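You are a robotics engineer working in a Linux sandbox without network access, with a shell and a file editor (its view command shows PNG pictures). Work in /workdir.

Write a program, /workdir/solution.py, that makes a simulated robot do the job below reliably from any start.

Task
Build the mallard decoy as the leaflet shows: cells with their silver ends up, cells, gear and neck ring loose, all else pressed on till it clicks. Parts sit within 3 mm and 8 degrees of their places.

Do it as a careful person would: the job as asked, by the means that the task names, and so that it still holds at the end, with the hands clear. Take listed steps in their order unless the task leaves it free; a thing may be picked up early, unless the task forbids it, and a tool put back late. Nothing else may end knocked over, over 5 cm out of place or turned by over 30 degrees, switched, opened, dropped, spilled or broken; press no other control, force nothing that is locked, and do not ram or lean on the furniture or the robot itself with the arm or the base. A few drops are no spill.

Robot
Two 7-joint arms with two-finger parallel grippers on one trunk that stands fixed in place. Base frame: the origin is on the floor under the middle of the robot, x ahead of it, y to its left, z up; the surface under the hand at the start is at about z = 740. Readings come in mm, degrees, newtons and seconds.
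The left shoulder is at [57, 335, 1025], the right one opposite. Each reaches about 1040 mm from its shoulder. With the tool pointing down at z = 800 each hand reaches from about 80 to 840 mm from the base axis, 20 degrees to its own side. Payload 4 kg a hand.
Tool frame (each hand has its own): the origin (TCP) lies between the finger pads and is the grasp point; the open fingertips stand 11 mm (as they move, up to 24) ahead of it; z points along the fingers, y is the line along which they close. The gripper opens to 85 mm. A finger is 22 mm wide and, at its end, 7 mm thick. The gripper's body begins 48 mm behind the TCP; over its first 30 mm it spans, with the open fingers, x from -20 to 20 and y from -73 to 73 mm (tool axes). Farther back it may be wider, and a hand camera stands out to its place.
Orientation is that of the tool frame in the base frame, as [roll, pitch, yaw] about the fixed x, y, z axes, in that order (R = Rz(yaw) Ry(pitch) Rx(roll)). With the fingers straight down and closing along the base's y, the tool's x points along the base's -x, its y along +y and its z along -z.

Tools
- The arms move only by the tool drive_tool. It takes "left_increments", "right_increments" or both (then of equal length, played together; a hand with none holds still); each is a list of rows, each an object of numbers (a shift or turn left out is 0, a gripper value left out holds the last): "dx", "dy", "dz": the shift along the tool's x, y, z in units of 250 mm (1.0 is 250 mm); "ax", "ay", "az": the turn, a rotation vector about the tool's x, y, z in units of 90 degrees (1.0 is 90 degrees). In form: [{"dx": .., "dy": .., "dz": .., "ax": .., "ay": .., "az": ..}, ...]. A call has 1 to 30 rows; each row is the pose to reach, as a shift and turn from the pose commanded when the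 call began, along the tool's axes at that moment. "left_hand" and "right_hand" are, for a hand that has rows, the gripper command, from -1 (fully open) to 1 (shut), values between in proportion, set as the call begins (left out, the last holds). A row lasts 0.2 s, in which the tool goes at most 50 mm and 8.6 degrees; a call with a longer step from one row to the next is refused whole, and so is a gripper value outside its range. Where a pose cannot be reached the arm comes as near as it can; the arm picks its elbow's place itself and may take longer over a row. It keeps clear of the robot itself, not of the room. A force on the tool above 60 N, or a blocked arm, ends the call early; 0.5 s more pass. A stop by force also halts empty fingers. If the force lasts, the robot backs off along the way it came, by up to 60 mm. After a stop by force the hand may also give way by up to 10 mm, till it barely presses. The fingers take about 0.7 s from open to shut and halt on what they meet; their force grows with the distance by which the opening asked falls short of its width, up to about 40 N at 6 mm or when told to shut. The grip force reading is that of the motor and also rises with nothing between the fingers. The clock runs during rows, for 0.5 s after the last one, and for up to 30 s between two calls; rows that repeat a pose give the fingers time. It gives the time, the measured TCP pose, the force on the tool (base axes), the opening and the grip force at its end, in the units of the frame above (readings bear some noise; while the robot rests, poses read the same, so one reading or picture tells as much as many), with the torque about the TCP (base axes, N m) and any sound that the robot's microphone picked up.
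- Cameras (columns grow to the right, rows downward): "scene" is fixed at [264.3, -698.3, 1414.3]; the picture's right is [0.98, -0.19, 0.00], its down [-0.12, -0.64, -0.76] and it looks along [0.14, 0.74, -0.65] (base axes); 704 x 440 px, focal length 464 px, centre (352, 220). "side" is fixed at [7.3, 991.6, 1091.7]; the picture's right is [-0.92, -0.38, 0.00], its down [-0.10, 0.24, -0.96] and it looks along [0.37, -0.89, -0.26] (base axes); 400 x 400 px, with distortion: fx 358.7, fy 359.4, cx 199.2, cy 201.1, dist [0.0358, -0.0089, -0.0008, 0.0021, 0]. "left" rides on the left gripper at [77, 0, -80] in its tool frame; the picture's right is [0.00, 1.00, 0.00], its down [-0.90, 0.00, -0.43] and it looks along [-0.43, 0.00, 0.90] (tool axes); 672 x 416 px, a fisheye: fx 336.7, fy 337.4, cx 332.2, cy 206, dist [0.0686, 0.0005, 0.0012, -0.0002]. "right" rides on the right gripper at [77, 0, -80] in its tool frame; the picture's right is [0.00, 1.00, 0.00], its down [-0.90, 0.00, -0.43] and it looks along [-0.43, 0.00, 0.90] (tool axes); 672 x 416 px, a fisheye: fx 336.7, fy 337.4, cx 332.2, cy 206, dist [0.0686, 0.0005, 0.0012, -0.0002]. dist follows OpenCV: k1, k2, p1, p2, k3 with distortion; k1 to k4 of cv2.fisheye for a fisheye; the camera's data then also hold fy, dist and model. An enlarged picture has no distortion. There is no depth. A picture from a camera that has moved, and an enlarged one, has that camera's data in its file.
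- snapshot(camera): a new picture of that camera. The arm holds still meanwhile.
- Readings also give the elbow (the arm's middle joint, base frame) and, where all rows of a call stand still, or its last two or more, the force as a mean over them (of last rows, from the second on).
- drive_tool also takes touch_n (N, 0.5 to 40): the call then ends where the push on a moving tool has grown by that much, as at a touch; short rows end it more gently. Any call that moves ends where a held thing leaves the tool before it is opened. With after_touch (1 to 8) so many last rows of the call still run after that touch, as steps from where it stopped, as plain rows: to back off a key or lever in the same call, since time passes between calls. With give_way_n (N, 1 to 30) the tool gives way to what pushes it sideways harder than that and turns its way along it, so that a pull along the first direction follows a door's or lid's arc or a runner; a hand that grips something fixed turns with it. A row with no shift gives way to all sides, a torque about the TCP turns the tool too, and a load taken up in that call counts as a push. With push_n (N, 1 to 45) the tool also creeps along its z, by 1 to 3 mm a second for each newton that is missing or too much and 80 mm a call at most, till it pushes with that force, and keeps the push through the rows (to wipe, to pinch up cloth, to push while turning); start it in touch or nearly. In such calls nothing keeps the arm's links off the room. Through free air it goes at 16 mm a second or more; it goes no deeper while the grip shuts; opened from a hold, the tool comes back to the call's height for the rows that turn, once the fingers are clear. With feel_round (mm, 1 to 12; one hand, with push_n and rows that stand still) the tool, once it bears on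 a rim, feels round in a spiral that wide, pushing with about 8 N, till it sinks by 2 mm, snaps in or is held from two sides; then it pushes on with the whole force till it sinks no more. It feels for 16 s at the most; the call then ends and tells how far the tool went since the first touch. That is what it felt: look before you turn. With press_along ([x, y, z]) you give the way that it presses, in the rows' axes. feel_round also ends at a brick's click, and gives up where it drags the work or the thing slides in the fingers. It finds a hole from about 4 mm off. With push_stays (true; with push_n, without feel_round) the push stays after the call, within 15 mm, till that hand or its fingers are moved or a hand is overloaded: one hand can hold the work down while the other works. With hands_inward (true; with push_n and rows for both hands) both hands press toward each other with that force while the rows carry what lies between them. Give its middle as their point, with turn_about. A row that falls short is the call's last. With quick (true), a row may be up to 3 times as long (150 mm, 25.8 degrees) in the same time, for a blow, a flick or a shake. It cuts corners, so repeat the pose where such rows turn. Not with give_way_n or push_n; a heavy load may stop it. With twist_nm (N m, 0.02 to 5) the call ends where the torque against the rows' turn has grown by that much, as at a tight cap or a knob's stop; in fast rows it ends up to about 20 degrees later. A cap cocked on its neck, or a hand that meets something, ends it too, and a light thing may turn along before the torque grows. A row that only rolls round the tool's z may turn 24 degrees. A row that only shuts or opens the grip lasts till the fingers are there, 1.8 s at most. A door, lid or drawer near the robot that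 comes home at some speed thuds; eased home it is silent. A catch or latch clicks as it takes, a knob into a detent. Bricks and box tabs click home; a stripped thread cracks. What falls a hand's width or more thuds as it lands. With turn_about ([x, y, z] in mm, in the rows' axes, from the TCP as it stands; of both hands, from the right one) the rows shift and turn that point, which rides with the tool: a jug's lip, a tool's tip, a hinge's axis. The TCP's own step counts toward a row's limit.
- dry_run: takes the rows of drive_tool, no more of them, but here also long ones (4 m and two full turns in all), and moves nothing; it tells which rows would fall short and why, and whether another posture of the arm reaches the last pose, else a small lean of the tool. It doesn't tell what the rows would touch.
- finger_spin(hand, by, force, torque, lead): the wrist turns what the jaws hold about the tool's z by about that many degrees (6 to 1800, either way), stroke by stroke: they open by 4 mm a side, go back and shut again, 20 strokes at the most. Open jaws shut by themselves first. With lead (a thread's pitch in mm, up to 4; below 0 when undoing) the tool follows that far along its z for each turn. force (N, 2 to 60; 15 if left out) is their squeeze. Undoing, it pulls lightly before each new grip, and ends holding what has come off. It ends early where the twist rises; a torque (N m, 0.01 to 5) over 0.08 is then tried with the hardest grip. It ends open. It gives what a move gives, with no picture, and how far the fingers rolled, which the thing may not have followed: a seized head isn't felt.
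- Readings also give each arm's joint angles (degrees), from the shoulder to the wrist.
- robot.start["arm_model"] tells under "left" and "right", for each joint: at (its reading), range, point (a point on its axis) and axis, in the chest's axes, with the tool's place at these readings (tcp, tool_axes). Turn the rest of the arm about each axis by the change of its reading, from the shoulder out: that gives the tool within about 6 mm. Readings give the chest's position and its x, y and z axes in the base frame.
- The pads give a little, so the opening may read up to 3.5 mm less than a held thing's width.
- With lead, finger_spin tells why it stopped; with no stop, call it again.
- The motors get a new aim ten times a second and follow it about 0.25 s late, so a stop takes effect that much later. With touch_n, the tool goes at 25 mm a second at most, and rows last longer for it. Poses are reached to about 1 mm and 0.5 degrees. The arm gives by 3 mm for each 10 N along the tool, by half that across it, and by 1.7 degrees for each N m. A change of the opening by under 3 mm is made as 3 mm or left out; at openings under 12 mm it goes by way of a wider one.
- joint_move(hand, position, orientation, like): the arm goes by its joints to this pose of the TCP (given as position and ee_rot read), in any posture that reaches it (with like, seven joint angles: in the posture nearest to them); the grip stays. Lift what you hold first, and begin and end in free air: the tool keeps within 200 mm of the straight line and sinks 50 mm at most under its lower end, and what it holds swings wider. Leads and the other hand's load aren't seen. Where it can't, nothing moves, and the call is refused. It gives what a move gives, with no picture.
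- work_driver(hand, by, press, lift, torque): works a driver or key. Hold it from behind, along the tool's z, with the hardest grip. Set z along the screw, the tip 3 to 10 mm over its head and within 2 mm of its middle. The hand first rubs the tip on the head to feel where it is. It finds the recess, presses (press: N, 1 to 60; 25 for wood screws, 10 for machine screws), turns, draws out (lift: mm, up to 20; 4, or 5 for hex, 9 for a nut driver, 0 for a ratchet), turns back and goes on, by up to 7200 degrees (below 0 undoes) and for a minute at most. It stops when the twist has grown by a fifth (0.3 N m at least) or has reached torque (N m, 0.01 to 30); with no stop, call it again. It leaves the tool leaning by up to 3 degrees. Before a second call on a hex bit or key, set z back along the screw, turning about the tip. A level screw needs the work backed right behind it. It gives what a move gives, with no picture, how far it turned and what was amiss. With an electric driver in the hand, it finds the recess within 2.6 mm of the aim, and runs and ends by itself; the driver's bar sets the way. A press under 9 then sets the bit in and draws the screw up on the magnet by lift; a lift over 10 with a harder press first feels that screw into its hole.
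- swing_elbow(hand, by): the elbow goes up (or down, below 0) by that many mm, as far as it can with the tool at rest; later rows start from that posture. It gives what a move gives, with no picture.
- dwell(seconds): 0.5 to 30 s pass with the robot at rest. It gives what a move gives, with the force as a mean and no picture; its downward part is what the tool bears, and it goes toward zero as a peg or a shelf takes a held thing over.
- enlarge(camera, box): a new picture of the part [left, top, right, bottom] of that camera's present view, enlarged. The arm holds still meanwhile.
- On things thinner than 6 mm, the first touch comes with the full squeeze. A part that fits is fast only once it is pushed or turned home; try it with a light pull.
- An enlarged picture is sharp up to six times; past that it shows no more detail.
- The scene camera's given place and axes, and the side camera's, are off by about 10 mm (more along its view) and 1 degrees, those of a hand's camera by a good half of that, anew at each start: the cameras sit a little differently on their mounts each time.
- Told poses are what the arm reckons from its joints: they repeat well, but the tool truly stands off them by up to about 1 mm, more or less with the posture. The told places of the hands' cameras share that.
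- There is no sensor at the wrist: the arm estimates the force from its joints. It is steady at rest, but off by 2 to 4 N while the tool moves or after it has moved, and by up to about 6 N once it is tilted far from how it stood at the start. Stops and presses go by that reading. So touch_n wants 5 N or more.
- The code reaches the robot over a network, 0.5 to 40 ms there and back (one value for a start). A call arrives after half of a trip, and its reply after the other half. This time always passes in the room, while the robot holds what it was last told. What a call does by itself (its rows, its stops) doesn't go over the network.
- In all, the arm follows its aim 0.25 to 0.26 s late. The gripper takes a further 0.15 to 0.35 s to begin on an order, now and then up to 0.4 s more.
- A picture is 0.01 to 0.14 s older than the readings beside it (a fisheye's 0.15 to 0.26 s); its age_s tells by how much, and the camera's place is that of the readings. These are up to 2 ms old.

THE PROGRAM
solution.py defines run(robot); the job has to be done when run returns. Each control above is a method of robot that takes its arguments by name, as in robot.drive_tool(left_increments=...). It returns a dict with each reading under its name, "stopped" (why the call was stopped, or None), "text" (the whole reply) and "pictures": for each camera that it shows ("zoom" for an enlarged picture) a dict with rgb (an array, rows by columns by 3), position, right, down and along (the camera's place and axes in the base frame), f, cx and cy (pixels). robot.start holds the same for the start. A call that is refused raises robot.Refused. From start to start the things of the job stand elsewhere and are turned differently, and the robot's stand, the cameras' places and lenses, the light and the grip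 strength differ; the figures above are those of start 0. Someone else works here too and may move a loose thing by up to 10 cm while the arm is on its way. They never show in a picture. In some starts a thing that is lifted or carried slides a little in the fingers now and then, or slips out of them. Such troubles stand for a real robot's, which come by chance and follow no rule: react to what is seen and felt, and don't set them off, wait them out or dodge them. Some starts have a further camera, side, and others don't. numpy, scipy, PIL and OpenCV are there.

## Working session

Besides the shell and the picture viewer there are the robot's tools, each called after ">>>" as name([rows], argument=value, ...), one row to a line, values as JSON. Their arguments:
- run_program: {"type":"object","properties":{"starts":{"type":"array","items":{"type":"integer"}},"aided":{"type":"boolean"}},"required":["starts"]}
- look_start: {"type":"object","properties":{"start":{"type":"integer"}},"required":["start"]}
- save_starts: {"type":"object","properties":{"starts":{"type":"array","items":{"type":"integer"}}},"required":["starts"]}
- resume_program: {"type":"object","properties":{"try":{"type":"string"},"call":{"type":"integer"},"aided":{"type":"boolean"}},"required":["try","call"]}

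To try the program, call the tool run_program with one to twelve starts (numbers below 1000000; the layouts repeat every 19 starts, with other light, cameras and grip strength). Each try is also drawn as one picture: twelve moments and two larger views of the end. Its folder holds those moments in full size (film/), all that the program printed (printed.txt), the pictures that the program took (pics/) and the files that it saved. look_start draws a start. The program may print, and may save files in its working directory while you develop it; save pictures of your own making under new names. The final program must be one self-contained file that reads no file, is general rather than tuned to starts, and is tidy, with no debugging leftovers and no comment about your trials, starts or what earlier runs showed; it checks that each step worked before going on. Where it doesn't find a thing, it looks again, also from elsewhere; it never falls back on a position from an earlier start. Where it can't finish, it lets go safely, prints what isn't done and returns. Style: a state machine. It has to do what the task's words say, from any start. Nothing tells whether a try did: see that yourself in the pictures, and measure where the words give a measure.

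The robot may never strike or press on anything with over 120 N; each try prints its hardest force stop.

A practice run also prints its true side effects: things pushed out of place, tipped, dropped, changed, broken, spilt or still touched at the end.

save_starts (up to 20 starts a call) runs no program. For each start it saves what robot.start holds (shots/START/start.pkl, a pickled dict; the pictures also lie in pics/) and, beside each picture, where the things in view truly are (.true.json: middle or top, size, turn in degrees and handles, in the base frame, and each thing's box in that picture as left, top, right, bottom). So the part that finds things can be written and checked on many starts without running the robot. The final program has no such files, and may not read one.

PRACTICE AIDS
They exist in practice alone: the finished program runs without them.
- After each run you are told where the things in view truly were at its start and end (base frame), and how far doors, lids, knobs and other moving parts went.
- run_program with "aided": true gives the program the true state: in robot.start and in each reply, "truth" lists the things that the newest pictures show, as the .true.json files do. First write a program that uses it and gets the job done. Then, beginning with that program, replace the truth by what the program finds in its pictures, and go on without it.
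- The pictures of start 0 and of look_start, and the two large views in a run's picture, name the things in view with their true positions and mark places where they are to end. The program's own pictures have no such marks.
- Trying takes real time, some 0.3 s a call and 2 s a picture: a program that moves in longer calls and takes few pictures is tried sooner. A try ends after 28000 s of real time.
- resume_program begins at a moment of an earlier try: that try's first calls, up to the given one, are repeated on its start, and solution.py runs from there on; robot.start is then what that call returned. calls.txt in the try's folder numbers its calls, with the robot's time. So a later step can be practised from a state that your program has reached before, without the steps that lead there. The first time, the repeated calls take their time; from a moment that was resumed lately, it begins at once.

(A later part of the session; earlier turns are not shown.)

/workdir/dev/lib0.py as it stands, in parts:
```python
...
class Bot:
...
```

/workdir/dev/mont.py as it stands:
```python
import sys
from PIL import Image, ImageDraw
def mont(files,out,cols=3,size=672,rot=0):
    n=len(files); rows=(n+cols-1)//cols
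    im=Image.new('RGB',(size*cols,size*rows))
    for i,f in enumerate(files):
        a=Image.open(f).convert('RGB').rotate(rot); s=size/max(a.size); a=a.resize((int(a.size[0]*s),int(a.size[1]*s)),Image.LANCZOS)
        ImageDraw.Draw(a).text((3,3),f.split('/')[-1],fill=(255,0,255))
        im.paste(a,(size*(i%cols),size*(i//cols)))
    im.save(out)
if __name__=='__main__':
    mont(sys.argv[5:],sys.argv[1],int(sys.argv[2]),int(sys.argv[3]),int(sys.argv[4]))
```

View /workdir/view/a.png

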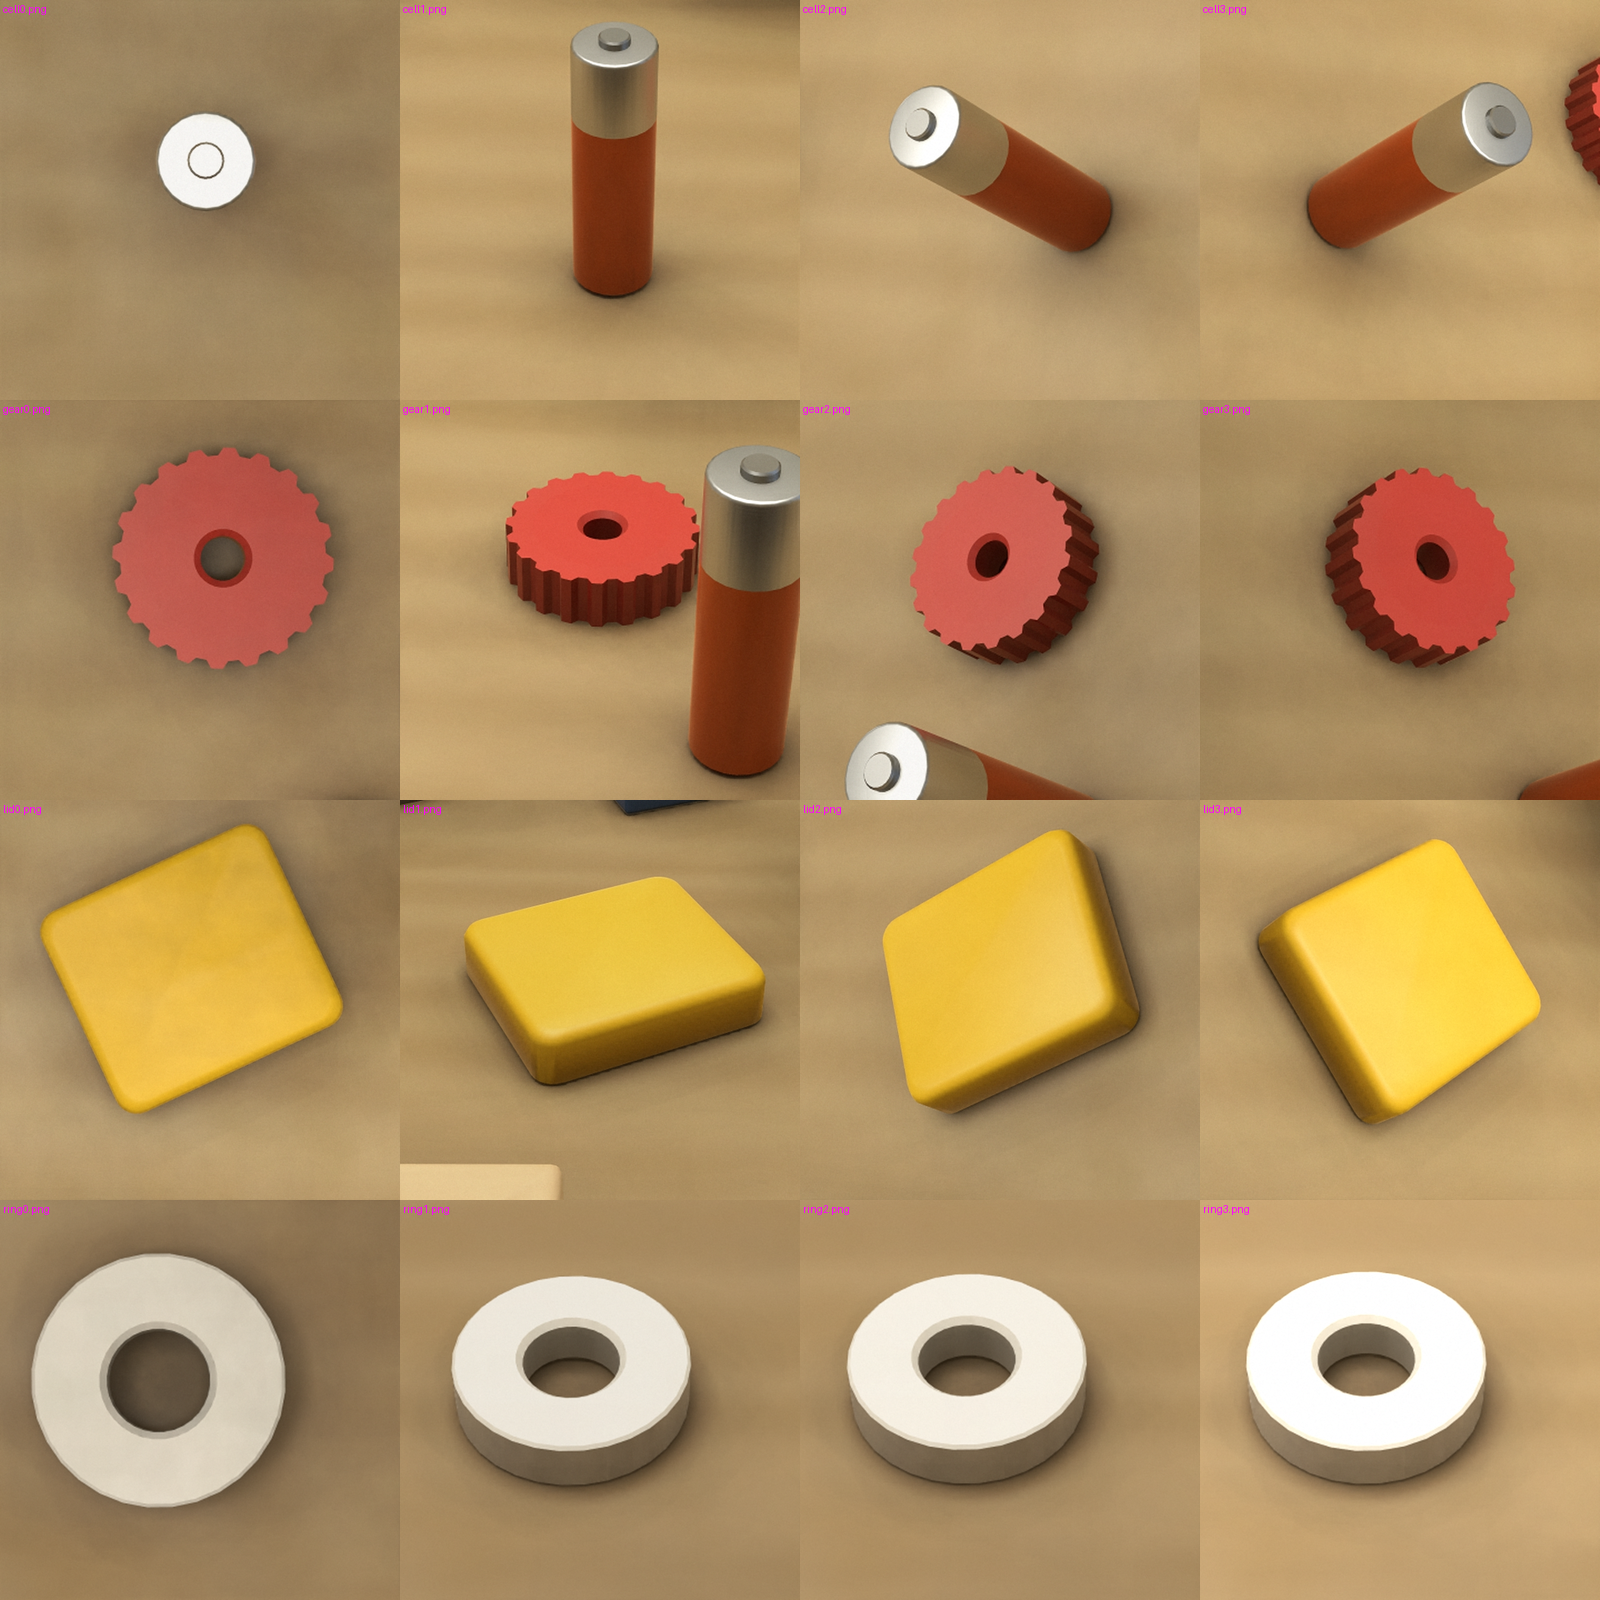

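View /workdir/view/b.png

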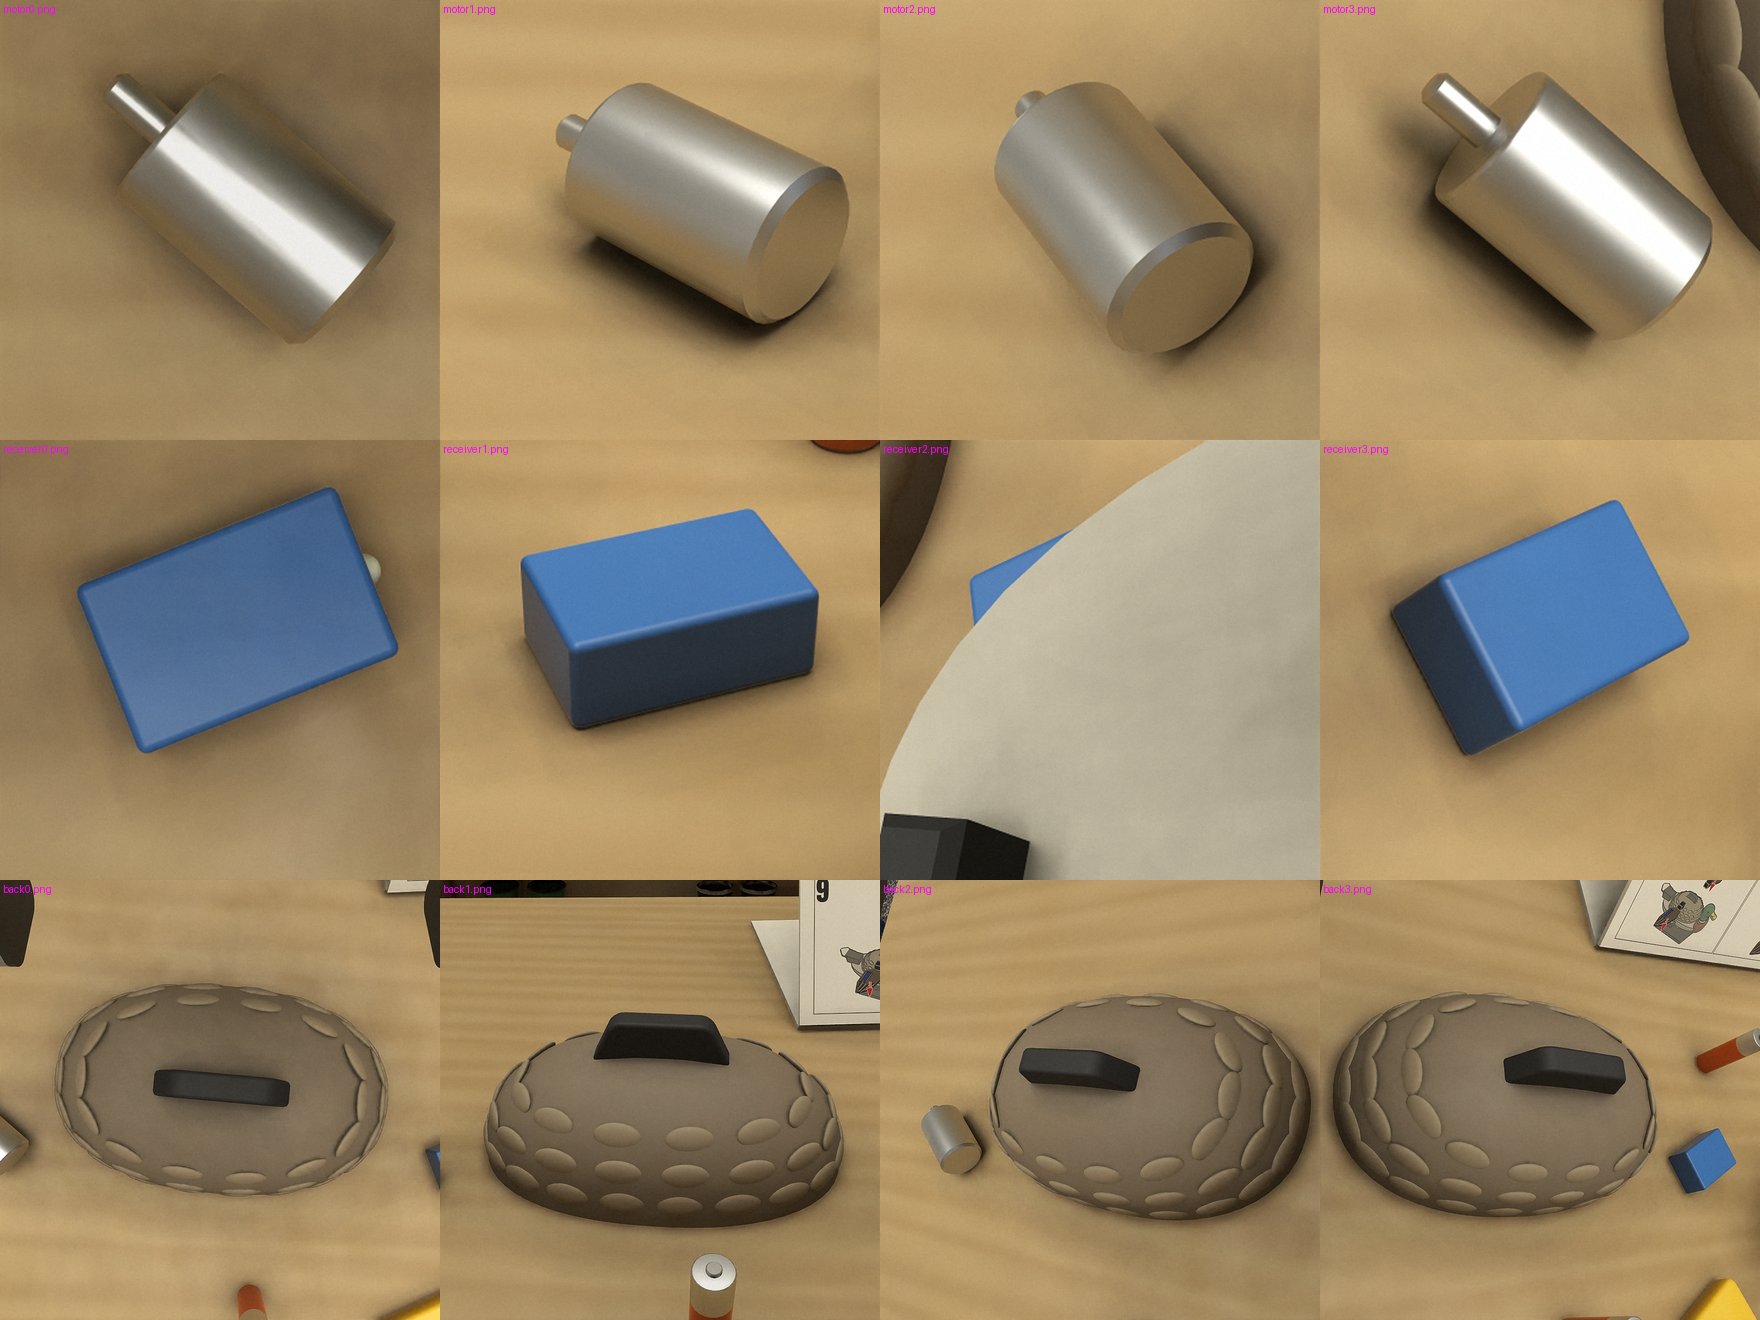

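View /workdir/view/c.png

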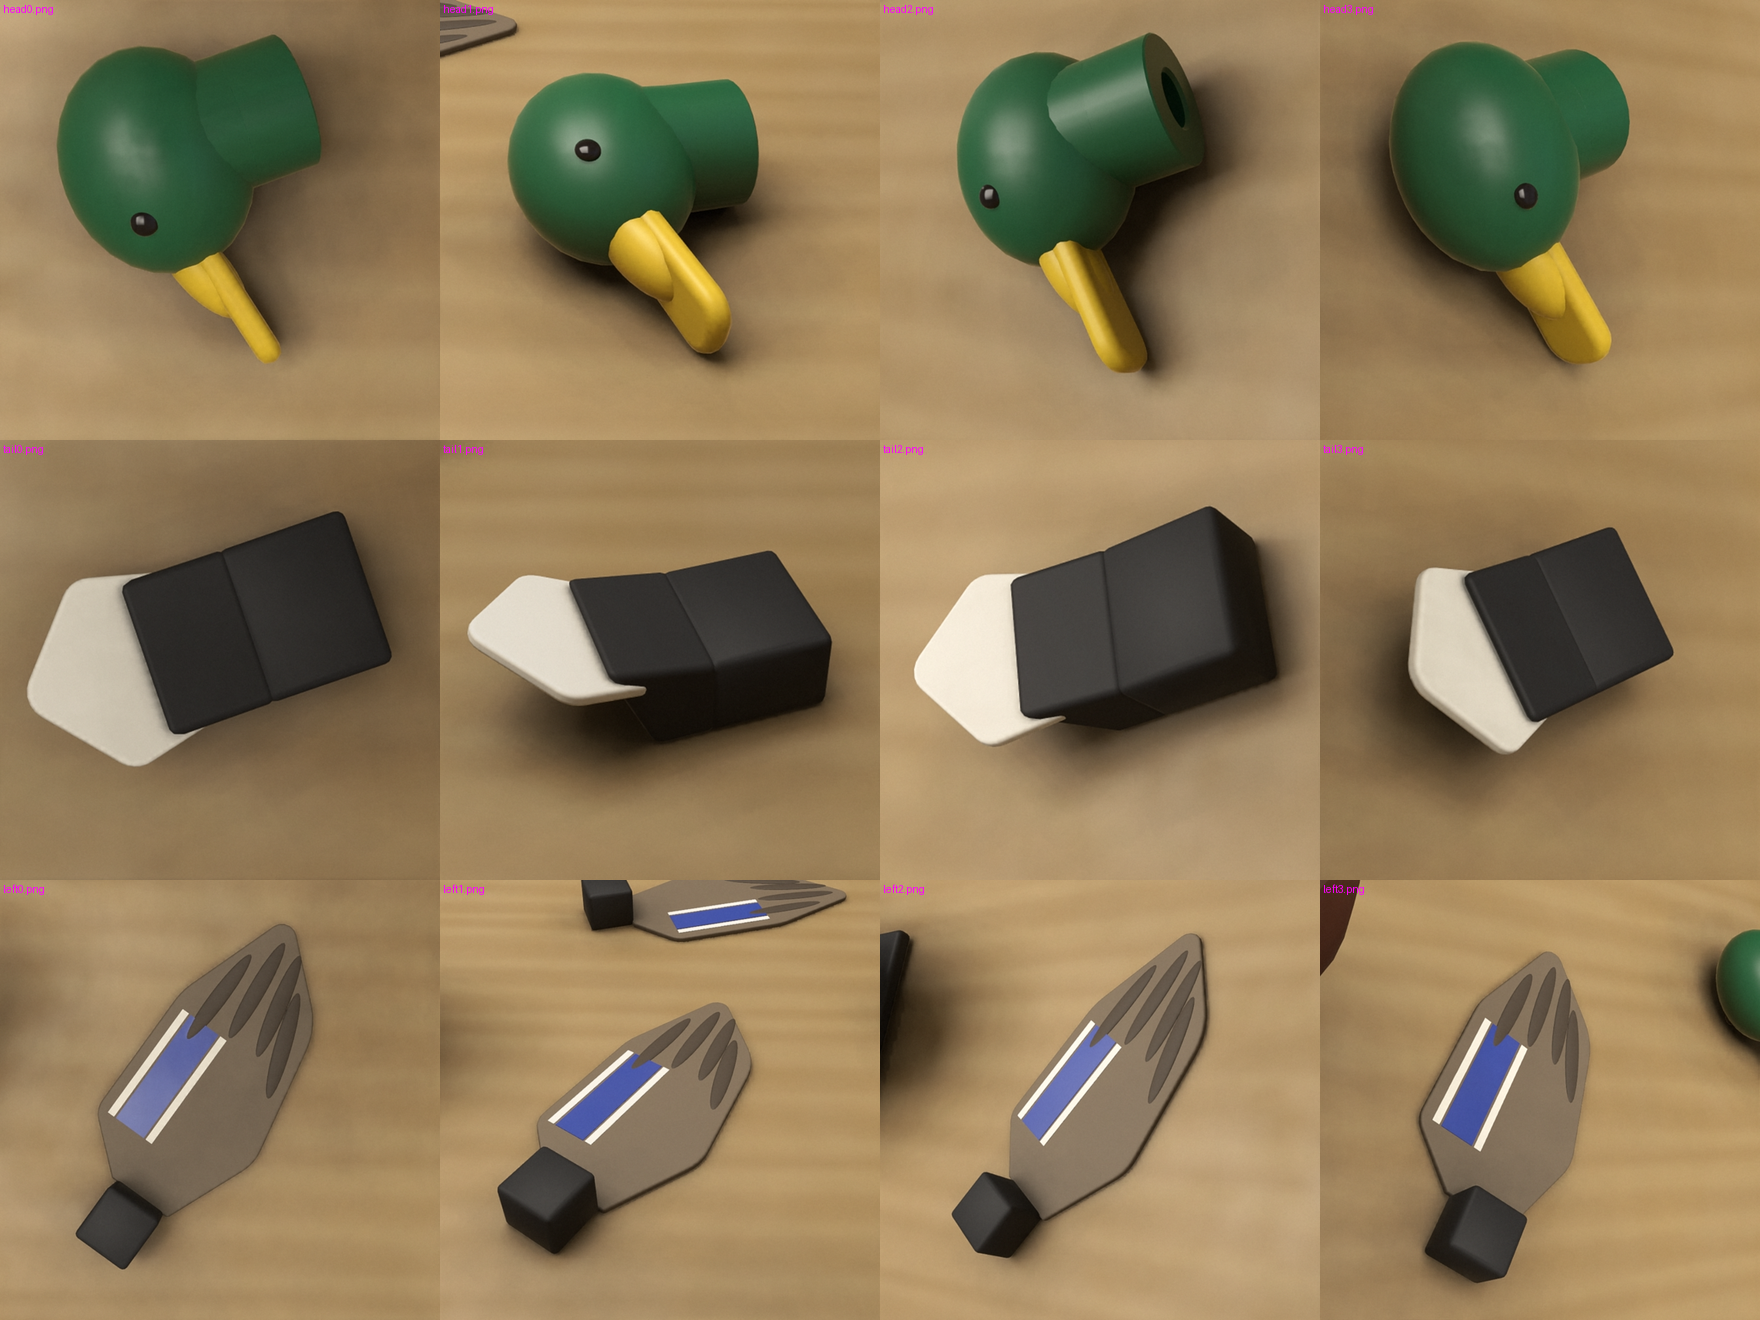

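```bash
cd /workdir; cat > dev/fk0.py <<'E'
import pickle, numpy as np, re
from scipy.spatial.transform import Rotation as Rot
np.set_printoptions(precision=2,suppress=True,linewidth=200)
def fk(m,q,full=False):
    R=np.eye(3);p=np.zeros(3);pts=[];ax=[]
    for i in range(7):
        a=np.array(m['axis'][i]);a/=np.linalg.norm(a);c=np.array(m['point'][i])
        pts.append(R@c+p);ax.append(R@a)
        Ri=Rot.from_rotvec(a*np.radians(q[i]-m['at'][i])).as_matrix()
        p=p+R@(c-Ri@c);R=R@Ri
    if full: return np.array(pts),np.array(ax),R@np.array(m['tcp'])+p,R@np.array(m['tool_axes']).T
    return R@np.array(m['tcp'])+p,R@np.array(m['tool_axes']).T
for s in (0,3,7):
    d=pickle.load(open(f'shots/{s}/start.pkl','rb'))
    for h in('left','right'):
        pts,ax,p,R=fk(d['arm_model'][h],[0]*7,True)
        print(s,h);print(np.c_[pts,ax].T);print(p,R.ravel())
d=pickle.load(open(f'shots/3/start.pkl','rb'))
for l in open('runs/004_start3/printed.txt'):
    m=re.match(r'move (\w+) \[(.*?)\] err \[(.*?)\] \S+ \S+ \[(.*?)\]',l)
    if m:
        h=m[1];P=np.array(m[2].split(),float)+np.array(m[3].split(),float);q=eval(m[4])
        print(h,fk(d['arm_model'][h],q)[0]+d['chest position']-P,end=' | ')
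E
python3 dev/fk0.py
```

```text
0 left
[[  60.     60.03   60.     60.06   60.15   60.09   60.14]
 [ 330.    335.41  341.78  335.43  328.95  328.83  328.6 ]
 [-128.4     0.    210.34  420.79  629.17  735.12  902.62]
 [   0.      0.      0.      0.      0.      0.      0.  ]
 [   0.      1.     -0.      1.      0.      1.     -0.  ]
 [  -1.      0.      1.     -0.      1.      0.      1.  ]]
[  60.21  328.5  1044.62] [-1. -0.  0.  0. -1. -0.  0. -0.  1.]
0 right
[[  60.     60.     59.97   60.01   60.     59.9    59.95]
 [-330.   -335.42 -341.73 -335.36 -329.04 -328.89 -328.66]
 [-128.4    -0.    210.35  420.71  629.1   735.08  902.59]
 [   0.     -0.     -0.     -0.      0.     -0.      0.  ]
 [   0.      1.     -0.      1.      0.      1.     -0.  ]
 [   1.      0.     -1.     -0.     -1.     -0.     -1.  ]]
[  60.   -328.7  1044.59] [-1.  0. -0. -0. -1.  0. -0.  0.  1.]
3 left
[[  60.     60.05   60.01   59.95   59.99   59.91   59.88]
 [ 330.    335.39  341.79  335.36  328.98  328.85  328.69]
 [-128.4     0.    210.4   420.75  629.18  735.1   902.6 ]
 [   0.      0.     -0.      0.     -0.     -0.     -0.  ]
 [   0.      1.      0.      1.      0.      1.     -0.  ]
 [  -1.      0.      1.     -0.      1.     -0.      1.  ]]
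[  59.89  328.72 1044.6 ] [-1.  0. -0. -0. -1. -0. -0. -0.  1.]
3 right
[[  60.     60.02   60.07   60.11   60.1    60.19   60.16]
 [-330.   -335.33 -341.75 -335.38 -329.03 -328.88 -328.69]
 [-128.4     0.    210.39  420.74  629.18  735.05  902.45]
 [   0.      0.     -0.     -0.     -0.     -0.     -0.  ]
 [   0.      1.     -0.      1.     -0.      1.     -0.  ]
 [   1.      0.     -1.     -0.     -1.     -0.     -1.  ]]
[  60.16 -328.66 1044.55] [-1. -0.  0.  0. -1.  0.  0.  0.  1.]
7 left
[[  60.     59.97   59.99   59.99   60.03   60.     60.02]
 [ 330.    335.39  341.77  335.39  329.02  328.78  328.59]
 [-128.4     0.    210.4   420.79  629.23  735.17  902.67]
 [   0.     -0.      0.     -0.      0.     -0.      0.  ]
 [   0.      1.      0.      1.     -0.      1.     -0.  ]
 [  -1.      0.      1.      0.      1.      0.      1.  ]]
[  60.06  328.53 1044.67] [-1.  0.  0. -0. -1. -0.  0. -0.  1.]
7 right
[[  60.     60.03   59.96   60.     59.97   60.05   60.05]
 [-330.   -335.33 -341.76 -335.38 -329.01 -328.8  -328.61]
 [-128.4     0.    210.4   420.81  629.19  735.16  902.56]
 [   0.      0.      0.      0.      0.      0.      0.  ]
 [   0.      1.     -0.      1.     -0.      1.     -0.  ]
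 [   1.      0.     -1.      0.     -1.     -0.     -1.  ]]
[  60.04 -328.55 1044.66] [-1. -0. -0.  0. -1.  0. -0.  0.  1.]
left [-0.21  0.39  0.03] | left [0.05 0.16 0.08] | left [ 0.22  0.27 -0.09] | left [0.43 0.35 0.3 ] | left [ 0.48  0.57 -0.33] | left [-0.1  -0.53  0.21] | left [-0.04  0.15 -0.06] | left [0.03 0.09 0.03] | left [-0.15  0.13  0.28] | left [ 0.63 -0.15  0.51] | left [0.46 0.49 0.61] | left [0.23 0.16 0.02] | left [ 0.44 -0.1   0.31] | left [0.54 0.24 0.25] | left [ 0.27 -0.15  0.69] | left [ 0.16 -0.26  0.49] | left [ 0.52  0.6  -0.23] | left [-0.02 -0.18  0.19] | left [ 0.18 -0.    0.73] | left [ 0.29 -0.57  0.6 ] | left [ 0.06 -0.16  0.01] | left [-0.11  0.24 -0.14] | left [-0.3   0.32  0.37] | left [0.21 0.32 0.83] | left [ 0.22 -0.46  0.27] | right [-0.06  0.19 -0.16] | right [0.21 0.09 0.12] | right [ 0.08  0.28 -0.33] | right [-0.05 -0.33  0.39] | right [ 0.29  0.02 -0.12] | right [0.45 0.04 0.17] | right [0.26 0.12 0.19] | right [0.35 0.09 0.01] | right [-0.21  0.2   0.11] | right [ 0.45 -0.04  0.01] | right [0.12 0.06 0.4 ] | right [ 0.39 -0.02  0.27] | right [0.24 0.27 0.32] | right [0.03 0.63 0.04] | right [ 0.2  -0.24 -0.28] | right [ 0.56 -0.22  0.7 ] | right [0.22 0.18 0.2 ] | right [-0.15  0.42  0.02] | right [0.03 0.29 0.07] | right [-0.14 -0.28 -0.02] | right [ 0.11  0.14 -0.3 ] | 
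```

```bash
cd /workdir; cat dev/lib0.py > solution.py; cat >> solution.py <<'E'
np.set_printoptions(precision=2,suppress=True,linewidth=200)
def show(b,h,tag):
    r=b.last
    print(tag, r['clock'], r[h+'_position'], r[h+'_ee_rot'], r[h+'_joint angles'], 'F',r[h+'_contact_force'], r[h+'_gripper_width'], r[h+'_grip_force'], r['stopped'])
def run(robot):
    b = Bot(robot); h='left'
    show(b,h,'start')
    for pos,ori,like in [([450,330,1000],[180,0,180],[0,25,0,90,0,65,0]),([450,330,1000],[180,0,180],[0,25,0,90,0,65,160]),([450,330,1000],[180,0,0],[0,25,0,90,0,65,0]),
          ([450,330,1000],[180,0,0],[30,30,40,90,-20,70,0]),([450,330,1000],[180,0,90],[-30,30,-40,90,20,70,90]),([450,330,1000],[180,0,-90],[0,25,0,90,0,65,-90])]:
        try:
            b.last=robot.joint_move(hand=h,position=pos,orientation=ori,like=like); show(b,h,f'jm {ori} {like}')
        except robot.Refused as e: print('refused',e)
    print(b.last['text'])
    for i in range(3):
        b.last=robot.dwell(seconds=0.5); show(b,h,'dwell')
    for d in [0,0,0.3,0.3,0.3,0.3,-0.3,-0.3,-0.3,-0.3,1,1,1,-1,-1,-1,5,-5,20,-20,0,0]:
        b.last=robot.drive_tool(left_increments=[dict(dx=d/250)]); show(b,h,f'dx {d}')
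    for d in [0.3,0.3,-0.3,-0.3,1,-1,10,-10]:
        b.last=robot.drive_tool(left_increments=[dict(dy=d/250)]*3); show(b,h,f'dy {d}')
    for g in [-0.5,0,0.5,0.7,0.75,0.8,1,-1]:
        b.last=robot.drive_tool(left_increments=[dict()],left_hand=g); show(b,h,f'grip {g}')
        robot.snapshot(camera='left')
    r=robot.dry_run(left_increments=[dict(dy=1.0),dict(dy=3.0),dict(dy=-3.0)]); print(r)
E
```

```text
(no output)
```

>>> run_program(starts=[3])

```text
start 3: the program ran to its end; ended at 99 s after 56 calls; force stops 0; side effects: none; picture: runs/005_start3/film.png
truly, at the start (base frame, mm): decoy hull middle [480.0, -31.0, 802.0], turned -90.0 degrees; orange cell middle [323.0, 69.0, 765.0], turned 105.0 degrees; orange cell middle [603.0, 104.0, 765.0], turned -73.0 degrees; orange cell middle [297.0, -28.0, 765.0], turned 176.0 degrees; orange cell middle [455.0, 259.0, 765.0], turned 82.0 degrees; red drive gear middle [341.0, -8.0, 744.0], turned -174.0 degrees; white neck ring middle [300.0, -141.0, 744.0], turned 17.0 degrees; yellow cell lid middle [430.0, 157.0, 746.0], turned 25.0 degrees; wing motor middle [549.0, 406.0, 753.0], turned 49.0 degrees; blue receiver middle [534.0, 138.0, 748.0], turned 111.0 degrees; decoy back middle [571.0, 275.0, 776.0], turned -95.0 degrees; green drake head middle [481.0, -424.0, 757.0], turned -161.0 degrees; decoy tail middle [344.0, -514.0, 755.0], turned -72.0 degrees; left decoy wing middle [440.0, -260.0, 750.0], turned -126.0 degrees; right decoy wing middle [604.0, -298.0, 750.0], turned 15.0 degrees; drilled block middle [335.0, 240.0, 751.0], turned -90.0 degrees
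truly, at the end (base frame, mm): decoy hull middle [480.0, -31.0, 802.0], turned -90.0 degrees; orange cell middle [323.0, 69.0, 765.0], turned 105.0 degrees; orange cell middle [603.0, 104.0, 765.0], turned -73.0 degrees; orange cell middle [297.0, -28.0, 765.0], turned 176.0 degrees; orange cell middle [455.0, 259.0, 765.0], turned 82.0 degrees; red drive gear middle [341.0, -8.0, 744.0], turned -174.0 degrees; white neck ring middle [300.0, -141.0, 744.0], turned 17.0 degrees; yellow cell lid middle [430.0, 157.0, 746.0], turned 25.0 degrees; wing motor middle [549.0, 406.0, 753.0], turned 49.0 degrees; blue receiver middle [534.0, 138.0, 748.0], turned 111.0 degrees; decoy back middle [571.0, 275.0, 776.0], turned -95.0 degrees; green drake head middle [481.0, -424.0, 757.0], turned -161.0 degrees; decoy tail middle [344.0, -514.0, 755.0], turned -72.0 degrees; left decoy wing middle [440.0, -260.0, 750.0], turned -126.0 degrees; right decoy wing middle [604.0, -298.0, 750.0], turned 15.0 degrees; drilled block middle [335.0, 240.0, 751.0], turned -90.0 degrees
-40.2, 89.8, 100.9, 40.7, 81.7, 47.9] F [-1.1, -0.6, -0.2] 85.1 0.1 None
dy 0.3 82.2 [449.3, 329.5, 1000.0] [-179.9, -0.1, -89.9] [124.6, -40.1, 89.6, 101.1, 40.6, 81.7, 47.8] F [-1.3, -0.2, 0.2] 85.1 0.1 None
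dy -0.3 83.4 [449.3, 329.5, 1000.0] [-179.9, -0.1, -89.9] [124.6, -40.1, 89.6, 101.1, 40.7, 81.7, 47.8] F [-1.2, -0.2, 0.2] 85.1 0.1 None
dy -0.3 84.5 [450.1, 329.6, 1000.2] [-179.9, -0.1, -89.9] [124.7, -40.2, 89.8, 100.9, 40.7, 81.7, 47.9] F [-1.6, -0.2, 0.4] 85.1 0.1 None
dy 1 85.6 [449.0, 330.3, 1000.1] [-179.9, -0.1, -89.9] [124.4, -40.1, 89.6, 101.2, 40.7, 81.7, 47.9] F [-1.0, 0.4, 0.5] 85.1 0.1 None
dy -1 86.7 [450.3, 329.9, 1000.2] [-179.9, -0.1, -89.9] [124.7, -40.2, 89.7, 100.9, 40.7, 81.7, 47.9] F [-1.3, 0.5, 0.3] 85.1 0.1 None
dy 10 87.8 [439.7, 329.7, 1000.3] [-179.9, 0.0, -89.9] [123.1, -39.5, 88.4, 102.7, 40.1, 81.1, 47.5] F [-0.6, 1.6, 0.5] 85.1 0.1 None
dy -10 88.9 [449.6, 330.0, 999.9] [-179.9, -0.1, -89.9] [124.6, -40.2, 89.7, 101.0, 40.7, 81.7, 47.9] F [-0.4, 0.9, 0.9] 85.1 0.1 None
grip -0.5 90.0 [449.6, 330.0, 999.9] [-179.9, -0.1, -89.9] [124.6, -40.2, 89.7, 101.0, 40.7, 81.7, 47.9] F [-0.4, 1.0, 0.9] 64.4 0.1 None
grip 0 91.6 [449.6, 330.0, 999.9] [-179.9, -0.1, -89.9] [124.6, -40.2, 89.7, 101.0, 40.7, 81.7, 47.9] F [-0.4, 1.0, 1.0] 42.3 0.0 None
grip 0.5 92.7 [449.6, 330.0, 999.9] [-179.9, -0.1, -89.9] [124.6, -40.2, 89.7, 101.0, 40.7, 81.7, 47.9] F [-0.4, 0.9, 0.9] 21.2 0.2 None
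grip 0.7 93.8 [449.6, 330.0, 999.9] [-179.9, -0.1, -89.9] [124.6, -40.2, 89.7, 101.0, 40.7, 81.7, 47.9] F [-0.4, 0.9, 0.9] 12.4 0.0 None
grip 0.75 95.3 [449.6, 330.0, 999.9] [-179.9, -0.1, -89.9] [124.6, -40.2, 89.7, 101.0, 40.7, 81.7, 47.9] F [-0.5, 1.0, 0.9] 10.3 0.1 None
grip 0.8 96.6 [449.6, 330.0, 999.9] [-179.9, -0.1, -89.9] [124.6, -40.2, 89.7, 101.0, 40.7, 81.7, 47.9] F [-0.5, 0.9, 1.0] 9.2 0.1 None
grip 1 97.7 [449.6, 330.0, 999.9] [-179.9, -0.1, -89.9] [124.6, -40.2, 89.7, 101.0, 40.7, 81.7, 47.9] F [-0.4, 0.9, 0.9] 0.0 31.2 None
grip -1 99.2 [449.6, 330.0, 999.9] [-179.9, -0.1, -89.9] [124.6, -40.2, 89.7, 101.0, 40.7, 81.7, 47.9] F [-0.5, 0.9, 1.0] 85.1 0.1 None
{'stopped': None, 'text': "left hand would fall short: row 2, 3 (row 2: the arm would meet the robot's body; short by 490.0 mm and 0.0 degrees; no clear posture reaches the last pose from here)", 'left hand would fall short': "row 2, 3 (row 2: the arm would meet the robot's body; short by 490.0 mm and 0.0 degrees; no clear posture reaches the last pose from here)", 'pictures': {}}
```

```bash
cd /workdir; cut -c1-200 runs/005_start3/printed.txt | head -52; python3 dev/mont.py view/a.png 3 600 0 runs/005_start3/pics/0[1-9]*_left.png
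```

```text
start 0.0 [372.1, 55.5, 1137.1] [-180.0, 0.0, -179.9] [39.9, 14.1, -1.7, 73.5, 0.4, 92.5, 138.4] F [0.0, 0.0, 0.0] 85.1 0.0 None
jm [180, 0, 180] [0, 25, 0, 90, 0, 65, 0] 13.5 [449.8, 329.7, 999.7] [-179.9, -0.1, 179.9] [49.4, 60.1, 115.3, 100.9, -54.5, 105.8, -116.6] F [0.1, -1.1, 0.6] 85.1 0.1 None
jm [180, 0, 180] [0, 25, 0, 90, 0, 65, 160] 28.9 [450.3, 330.0, 999.8] [180.0, -0.1, 180.0] [-13.1, 15.0, -16.4, 98.7, 4.5, 67.1, 175.5] F [1.1, -0.3, -2.0] 85.1 0.0 None
jm [180, 0, 0] [0, 25, 0, 90, 0, 65, 0] 38.5 [450.2, 329.8, 1000.0] [-180.0, -0.1, 0.0] [-6.9, 14.2, -8.5, 99.1, 2.3, 66.7, -2.2] F [0.1, 0.6, -1.0] 85.1 0.0 None
jm [180, 0, 0] [30, 30, 40, 90, -20, 70, 0] 41.3 [449.7, 329.8, 999.8] [179.9, 0.2, 0.0] [29.3, 15.5, 38.0, 100.2, -10.3, 68.0, 11.5] F [1.4, 0.6, -0.7] 85.1 0.2 None
jm [180, 0, 90] [-30, 30, -40, 90, 20, 70, 90] 49.2 [449.6, 330.2, 999.5] [179.9, -0.1, 90.1] [-134.1, -60.2, -66.6, 98.1, -55.8, 105.6, -26.7] F [1.5, 0.2, 0.7] 85.1 0.0 None
jm [180, 0, -90] [0, 25, 0, 90, 0, 65, -90] 61.3 [450.1, 329.9, 999.8] [-179.9, -0.1, -89.9] [124.7, -40.2, 89.8, 101.0, 40.7, 81.7, 48.0] F [1.8, 0.5, 0.4] 85.1 0.0 None
clock: 61.3
left_position: [450.1, 329.9, 999.8]
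left_ee_rot: [-179.9, -0.1, -89.9]
left_contact_force: [1.8, 0.5, 0.4]
left_torque: [0.2, 0.16, -0.14]
left_gripper_width: 85.1
left_grip_force: 0.0
left_joint angles: [124.7, -40.2, 89.8, 101.0, 40.7, 81.7, 48.0]
left_elbow: [221.0, 542.1, 1350.0]
right_position: [456.8, -354.6, 1063.5]
right_ee_rot: [-180.0, 0.1, -179.9]
right_contact_force: [2.1, -2.5, -1.2]
right_torque: [0.31, 0.23, 0.02]
right_gripper_width: 85.1
right_grip_force: 0.1
right_joint angles: [50.1, 25.2, 80.6, 91.0, -25.0, 85.0, -148.1]
right_elbow: [187.2, -194.9, 1403.1]
chest position: [0.2, 0.1, 1024.9]
chest axes: [[1.0, 0.0, 0.0], [0.0, 1.0, 0.0], [0.0, 0.0, 1.0]]
dwell 62.3 [450.1, 330.0, 1000.0] [-179.9, -0.1, -89.9] [124.7, -40.1, 89.8, 101.0, 40.7, 81.7, 48.0] F [1.8, 0.6, 0.4] 85.1 0.1 None
dwell 63.3 [450.1, 330.0, 1000.0] [-179.9, -0.1, -89.9] [124.7, -40.2, 89.8, 101.0, 40.7, 81.7, 48.0] F [1.8, 0.6, 0.3] 85.1 0.0 None
dwell 64.3 [450.1, 330.0, 1000.0] [-179.9, -0.1, -89.9] [124.7, -40.1, 89.8, 101.0, 40.7, 81.7, 48.0] F [1.8, 0.6, 0.4] 85.1 0.1 None
dx 0 65.0 [450.1, 330.0, 1000.0] [-179.9, -0.1, -89.9] [124.7, -40.1, 89.8, 101.0, 40.7, 81.7, 48.0] F [1.8, 0.6, 0.3] 85.1 0.0 None
dx 0 65.8 [450.1, 330.0, 1000.0] [-179.9, -0.1, -89.9] [124.7, -40.1, 89.8, 101.0, 40.7, 81.7, 48.0] F [1.8, 0.6, 0.4] 85.1 0.1 None
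dx 0.3 66.5 [450.1, 330.0, 1000.0] [-179.9, -0.1, -89.9] [124.7, -40.1, 89.8, 101.0, 40.7, 81.7, 48.0] F [1.8, 0.6, 0.3] 85.1 0.0 None
dx 0.3 67.2 [450.1, 330.0, 1000.0] [-179.9, -0.1, -89.9] [124.7, -40.1, 89.8, 101.0, 40.7, 81.7, 48.0] F [1.8, 0.6, 0.3] 85.1 0.1 None
dx 0.3 67.9 [450.3, 328.8, 1000.1] [-179.9, -0.1, -89.9] [124.9, -40.1, 89.9, 100.9, 40.7, 81.7, 47.9] F [1.4, 0.4, 0.2] 85.1 0.0 None
dx 0.3 68.6 [450.3, 328.8, 1000.2] [-179.9, -0.1, -89.9] [124.9, -40.1, 89.9, 100.9, 40.7, 81.6, 47.9] F [1.4, 0.4, 0.2] 85.1 0.1 None
dx -0.3 69.3 [450.3, 328.8, 1000.2] [-179.9, -0.1, -89.9] [124.9, -40.1, 89.9, 100.9, 40.7, 81.6, 47.9] F [1.4, 0.4, 0.2] 85.1 0.1 None
dx -0.3 70.0 [450.3, 328.8, 1000.2] [-179.9, -0.1, -89.9] [124.9, -40.1, 89.9, 100.9, 40.7, 81.7, 47.9] F [1.4, 0.4, 0.2] 85.1 0.0 None
dx -0.3 70.7 [449.8, 329.8, 1000.1] [-179.9, -0.1, -89.9] [124.7, -40.2, 89.8, 101.0, 40.7, 81.7, 48.0] F [1.3, 0.1, -0.1] 85.1 0.1 None
dx -0.3 71.5 [449.8, 329.8, 1000.1] [-179.9, -0.1, -89.9] [124.7, -40.2, 89.8, 101.0, 40.7, 81.7, 48.0] F [1.3, 0.1, 0.0] 85.1 0.1 None
dx 1 72.2 [450.5, 328.9, 999.7] [-179.9, -0.1, -89.9] [124.9, -40.1, 89.9, 100.9, 40.7, 81.7, 47.9] F [1.6, 0.4, 0.0] 85.1 0.0 None
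dx 1 72.9 [449.7, 327.6, 1000.0] [-179.9, -0.1, -89.9] [125.0, -40.1, 89.9, 101.0, 40.6, 81.6, 47.7] F [1.3, 0.2, -0.1] 85.1 0.2 None
dx 1 73.6 [450.3, 326.9, 1000.1] [-179.9, -0.1, -89.9] [125.2, -40.1, 89.9, 100.9, 40.6, 81.6, 47.6] F [1.4, 0.3, -0.7] 85.1 0.1 None
dx -1 74.3 [449.8, 327.5, 1000.0] [-179.9, -0.1, -89.9] [125.0, -40.1, 89.8, 101.0, 40.6, 81.6, 47.7] F [1.4, 0.4, -0.9] 85.1 0.0 None
dx -1 75.0 [450.4, 329.1, 1000.2] [-179.9, -0.1, -89.9] [124.9, -40.2, 89.9, 100.9, 40.7, 81.7, 47.9] F [1.1, -0.1, -0.5] 85.1 0.0 None
dx -1 75.7 [450.1, 330.0, 1000.1] [-179.9, -0.1, -89.9] [124.7, -40.2, 89.8, 101.0, 40.7, 81.7, 48.0] F [1.4, 0.0, -0.5] 85.1 0.0 None
dx 5 76.5 [449.9, 325.1, 999.8] [-179.9, 0.0, -89.9] [125.4, -40.0, 90.0, 101.0, 40.6, 81.5, 47.4] F [0.7, -0.4, -0.4] 85.1 0.0 None
dx -5 77.2 [449.8, 330.3, 1000.0] [-179.9, -0.1, -89.9] [124.6, -40.2, 89.7, 101.0, 40.7, 81.6, 48.0] F [0.5, -0.7, -0.2] 85.1 0.1 None
dx 20 77.9 [449.7, 310.4, 1000.6] [-179.9, 0.0, -89.9] [127.6, -39.5, 90.5, 100.9, 40.1, 81.2, 45.7] F [0.4, -0.4, -1.1] 85.1 0.1 None
dx -20 78.6 [450.3, 329.8, 1000.2] [-179.9, -0.2, -89.9] [124.7, -40.3, 89.7, 100.9, 40.7, 81.7, 47.9] F [-1.1, -0.5, -0.2] 85.1 0.1 None
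dx 0 79.3 [450.2, 329.8, 1000.2] [-179.9, -0.1, -89.9] [124.7, -40.2, 89.8, 100.9, 40.7, 81.7, 47.9] F [-1.1, -0.6, -0.1] 85.1 0.0 None
dx 0 80.0 [450.2, 329.8, 1000.2] [-179.9, -0.1, -89.9] [124.7, -40.2, 89.8, 100.9, 40.7, 81.7, 47.9] F [-1.1, -0.6, -0.1] 85.1 0.1 None
dy 0.3 81.1 [450.2, 329.8, 1000.2] [-179.9, -0.1, -89.9] [124.7, -40.2, 89.8, 100.9, 40.7, 81.7, 47.9] F [-1.1, -0.6, -0.2] 85.1 0.1 None
```

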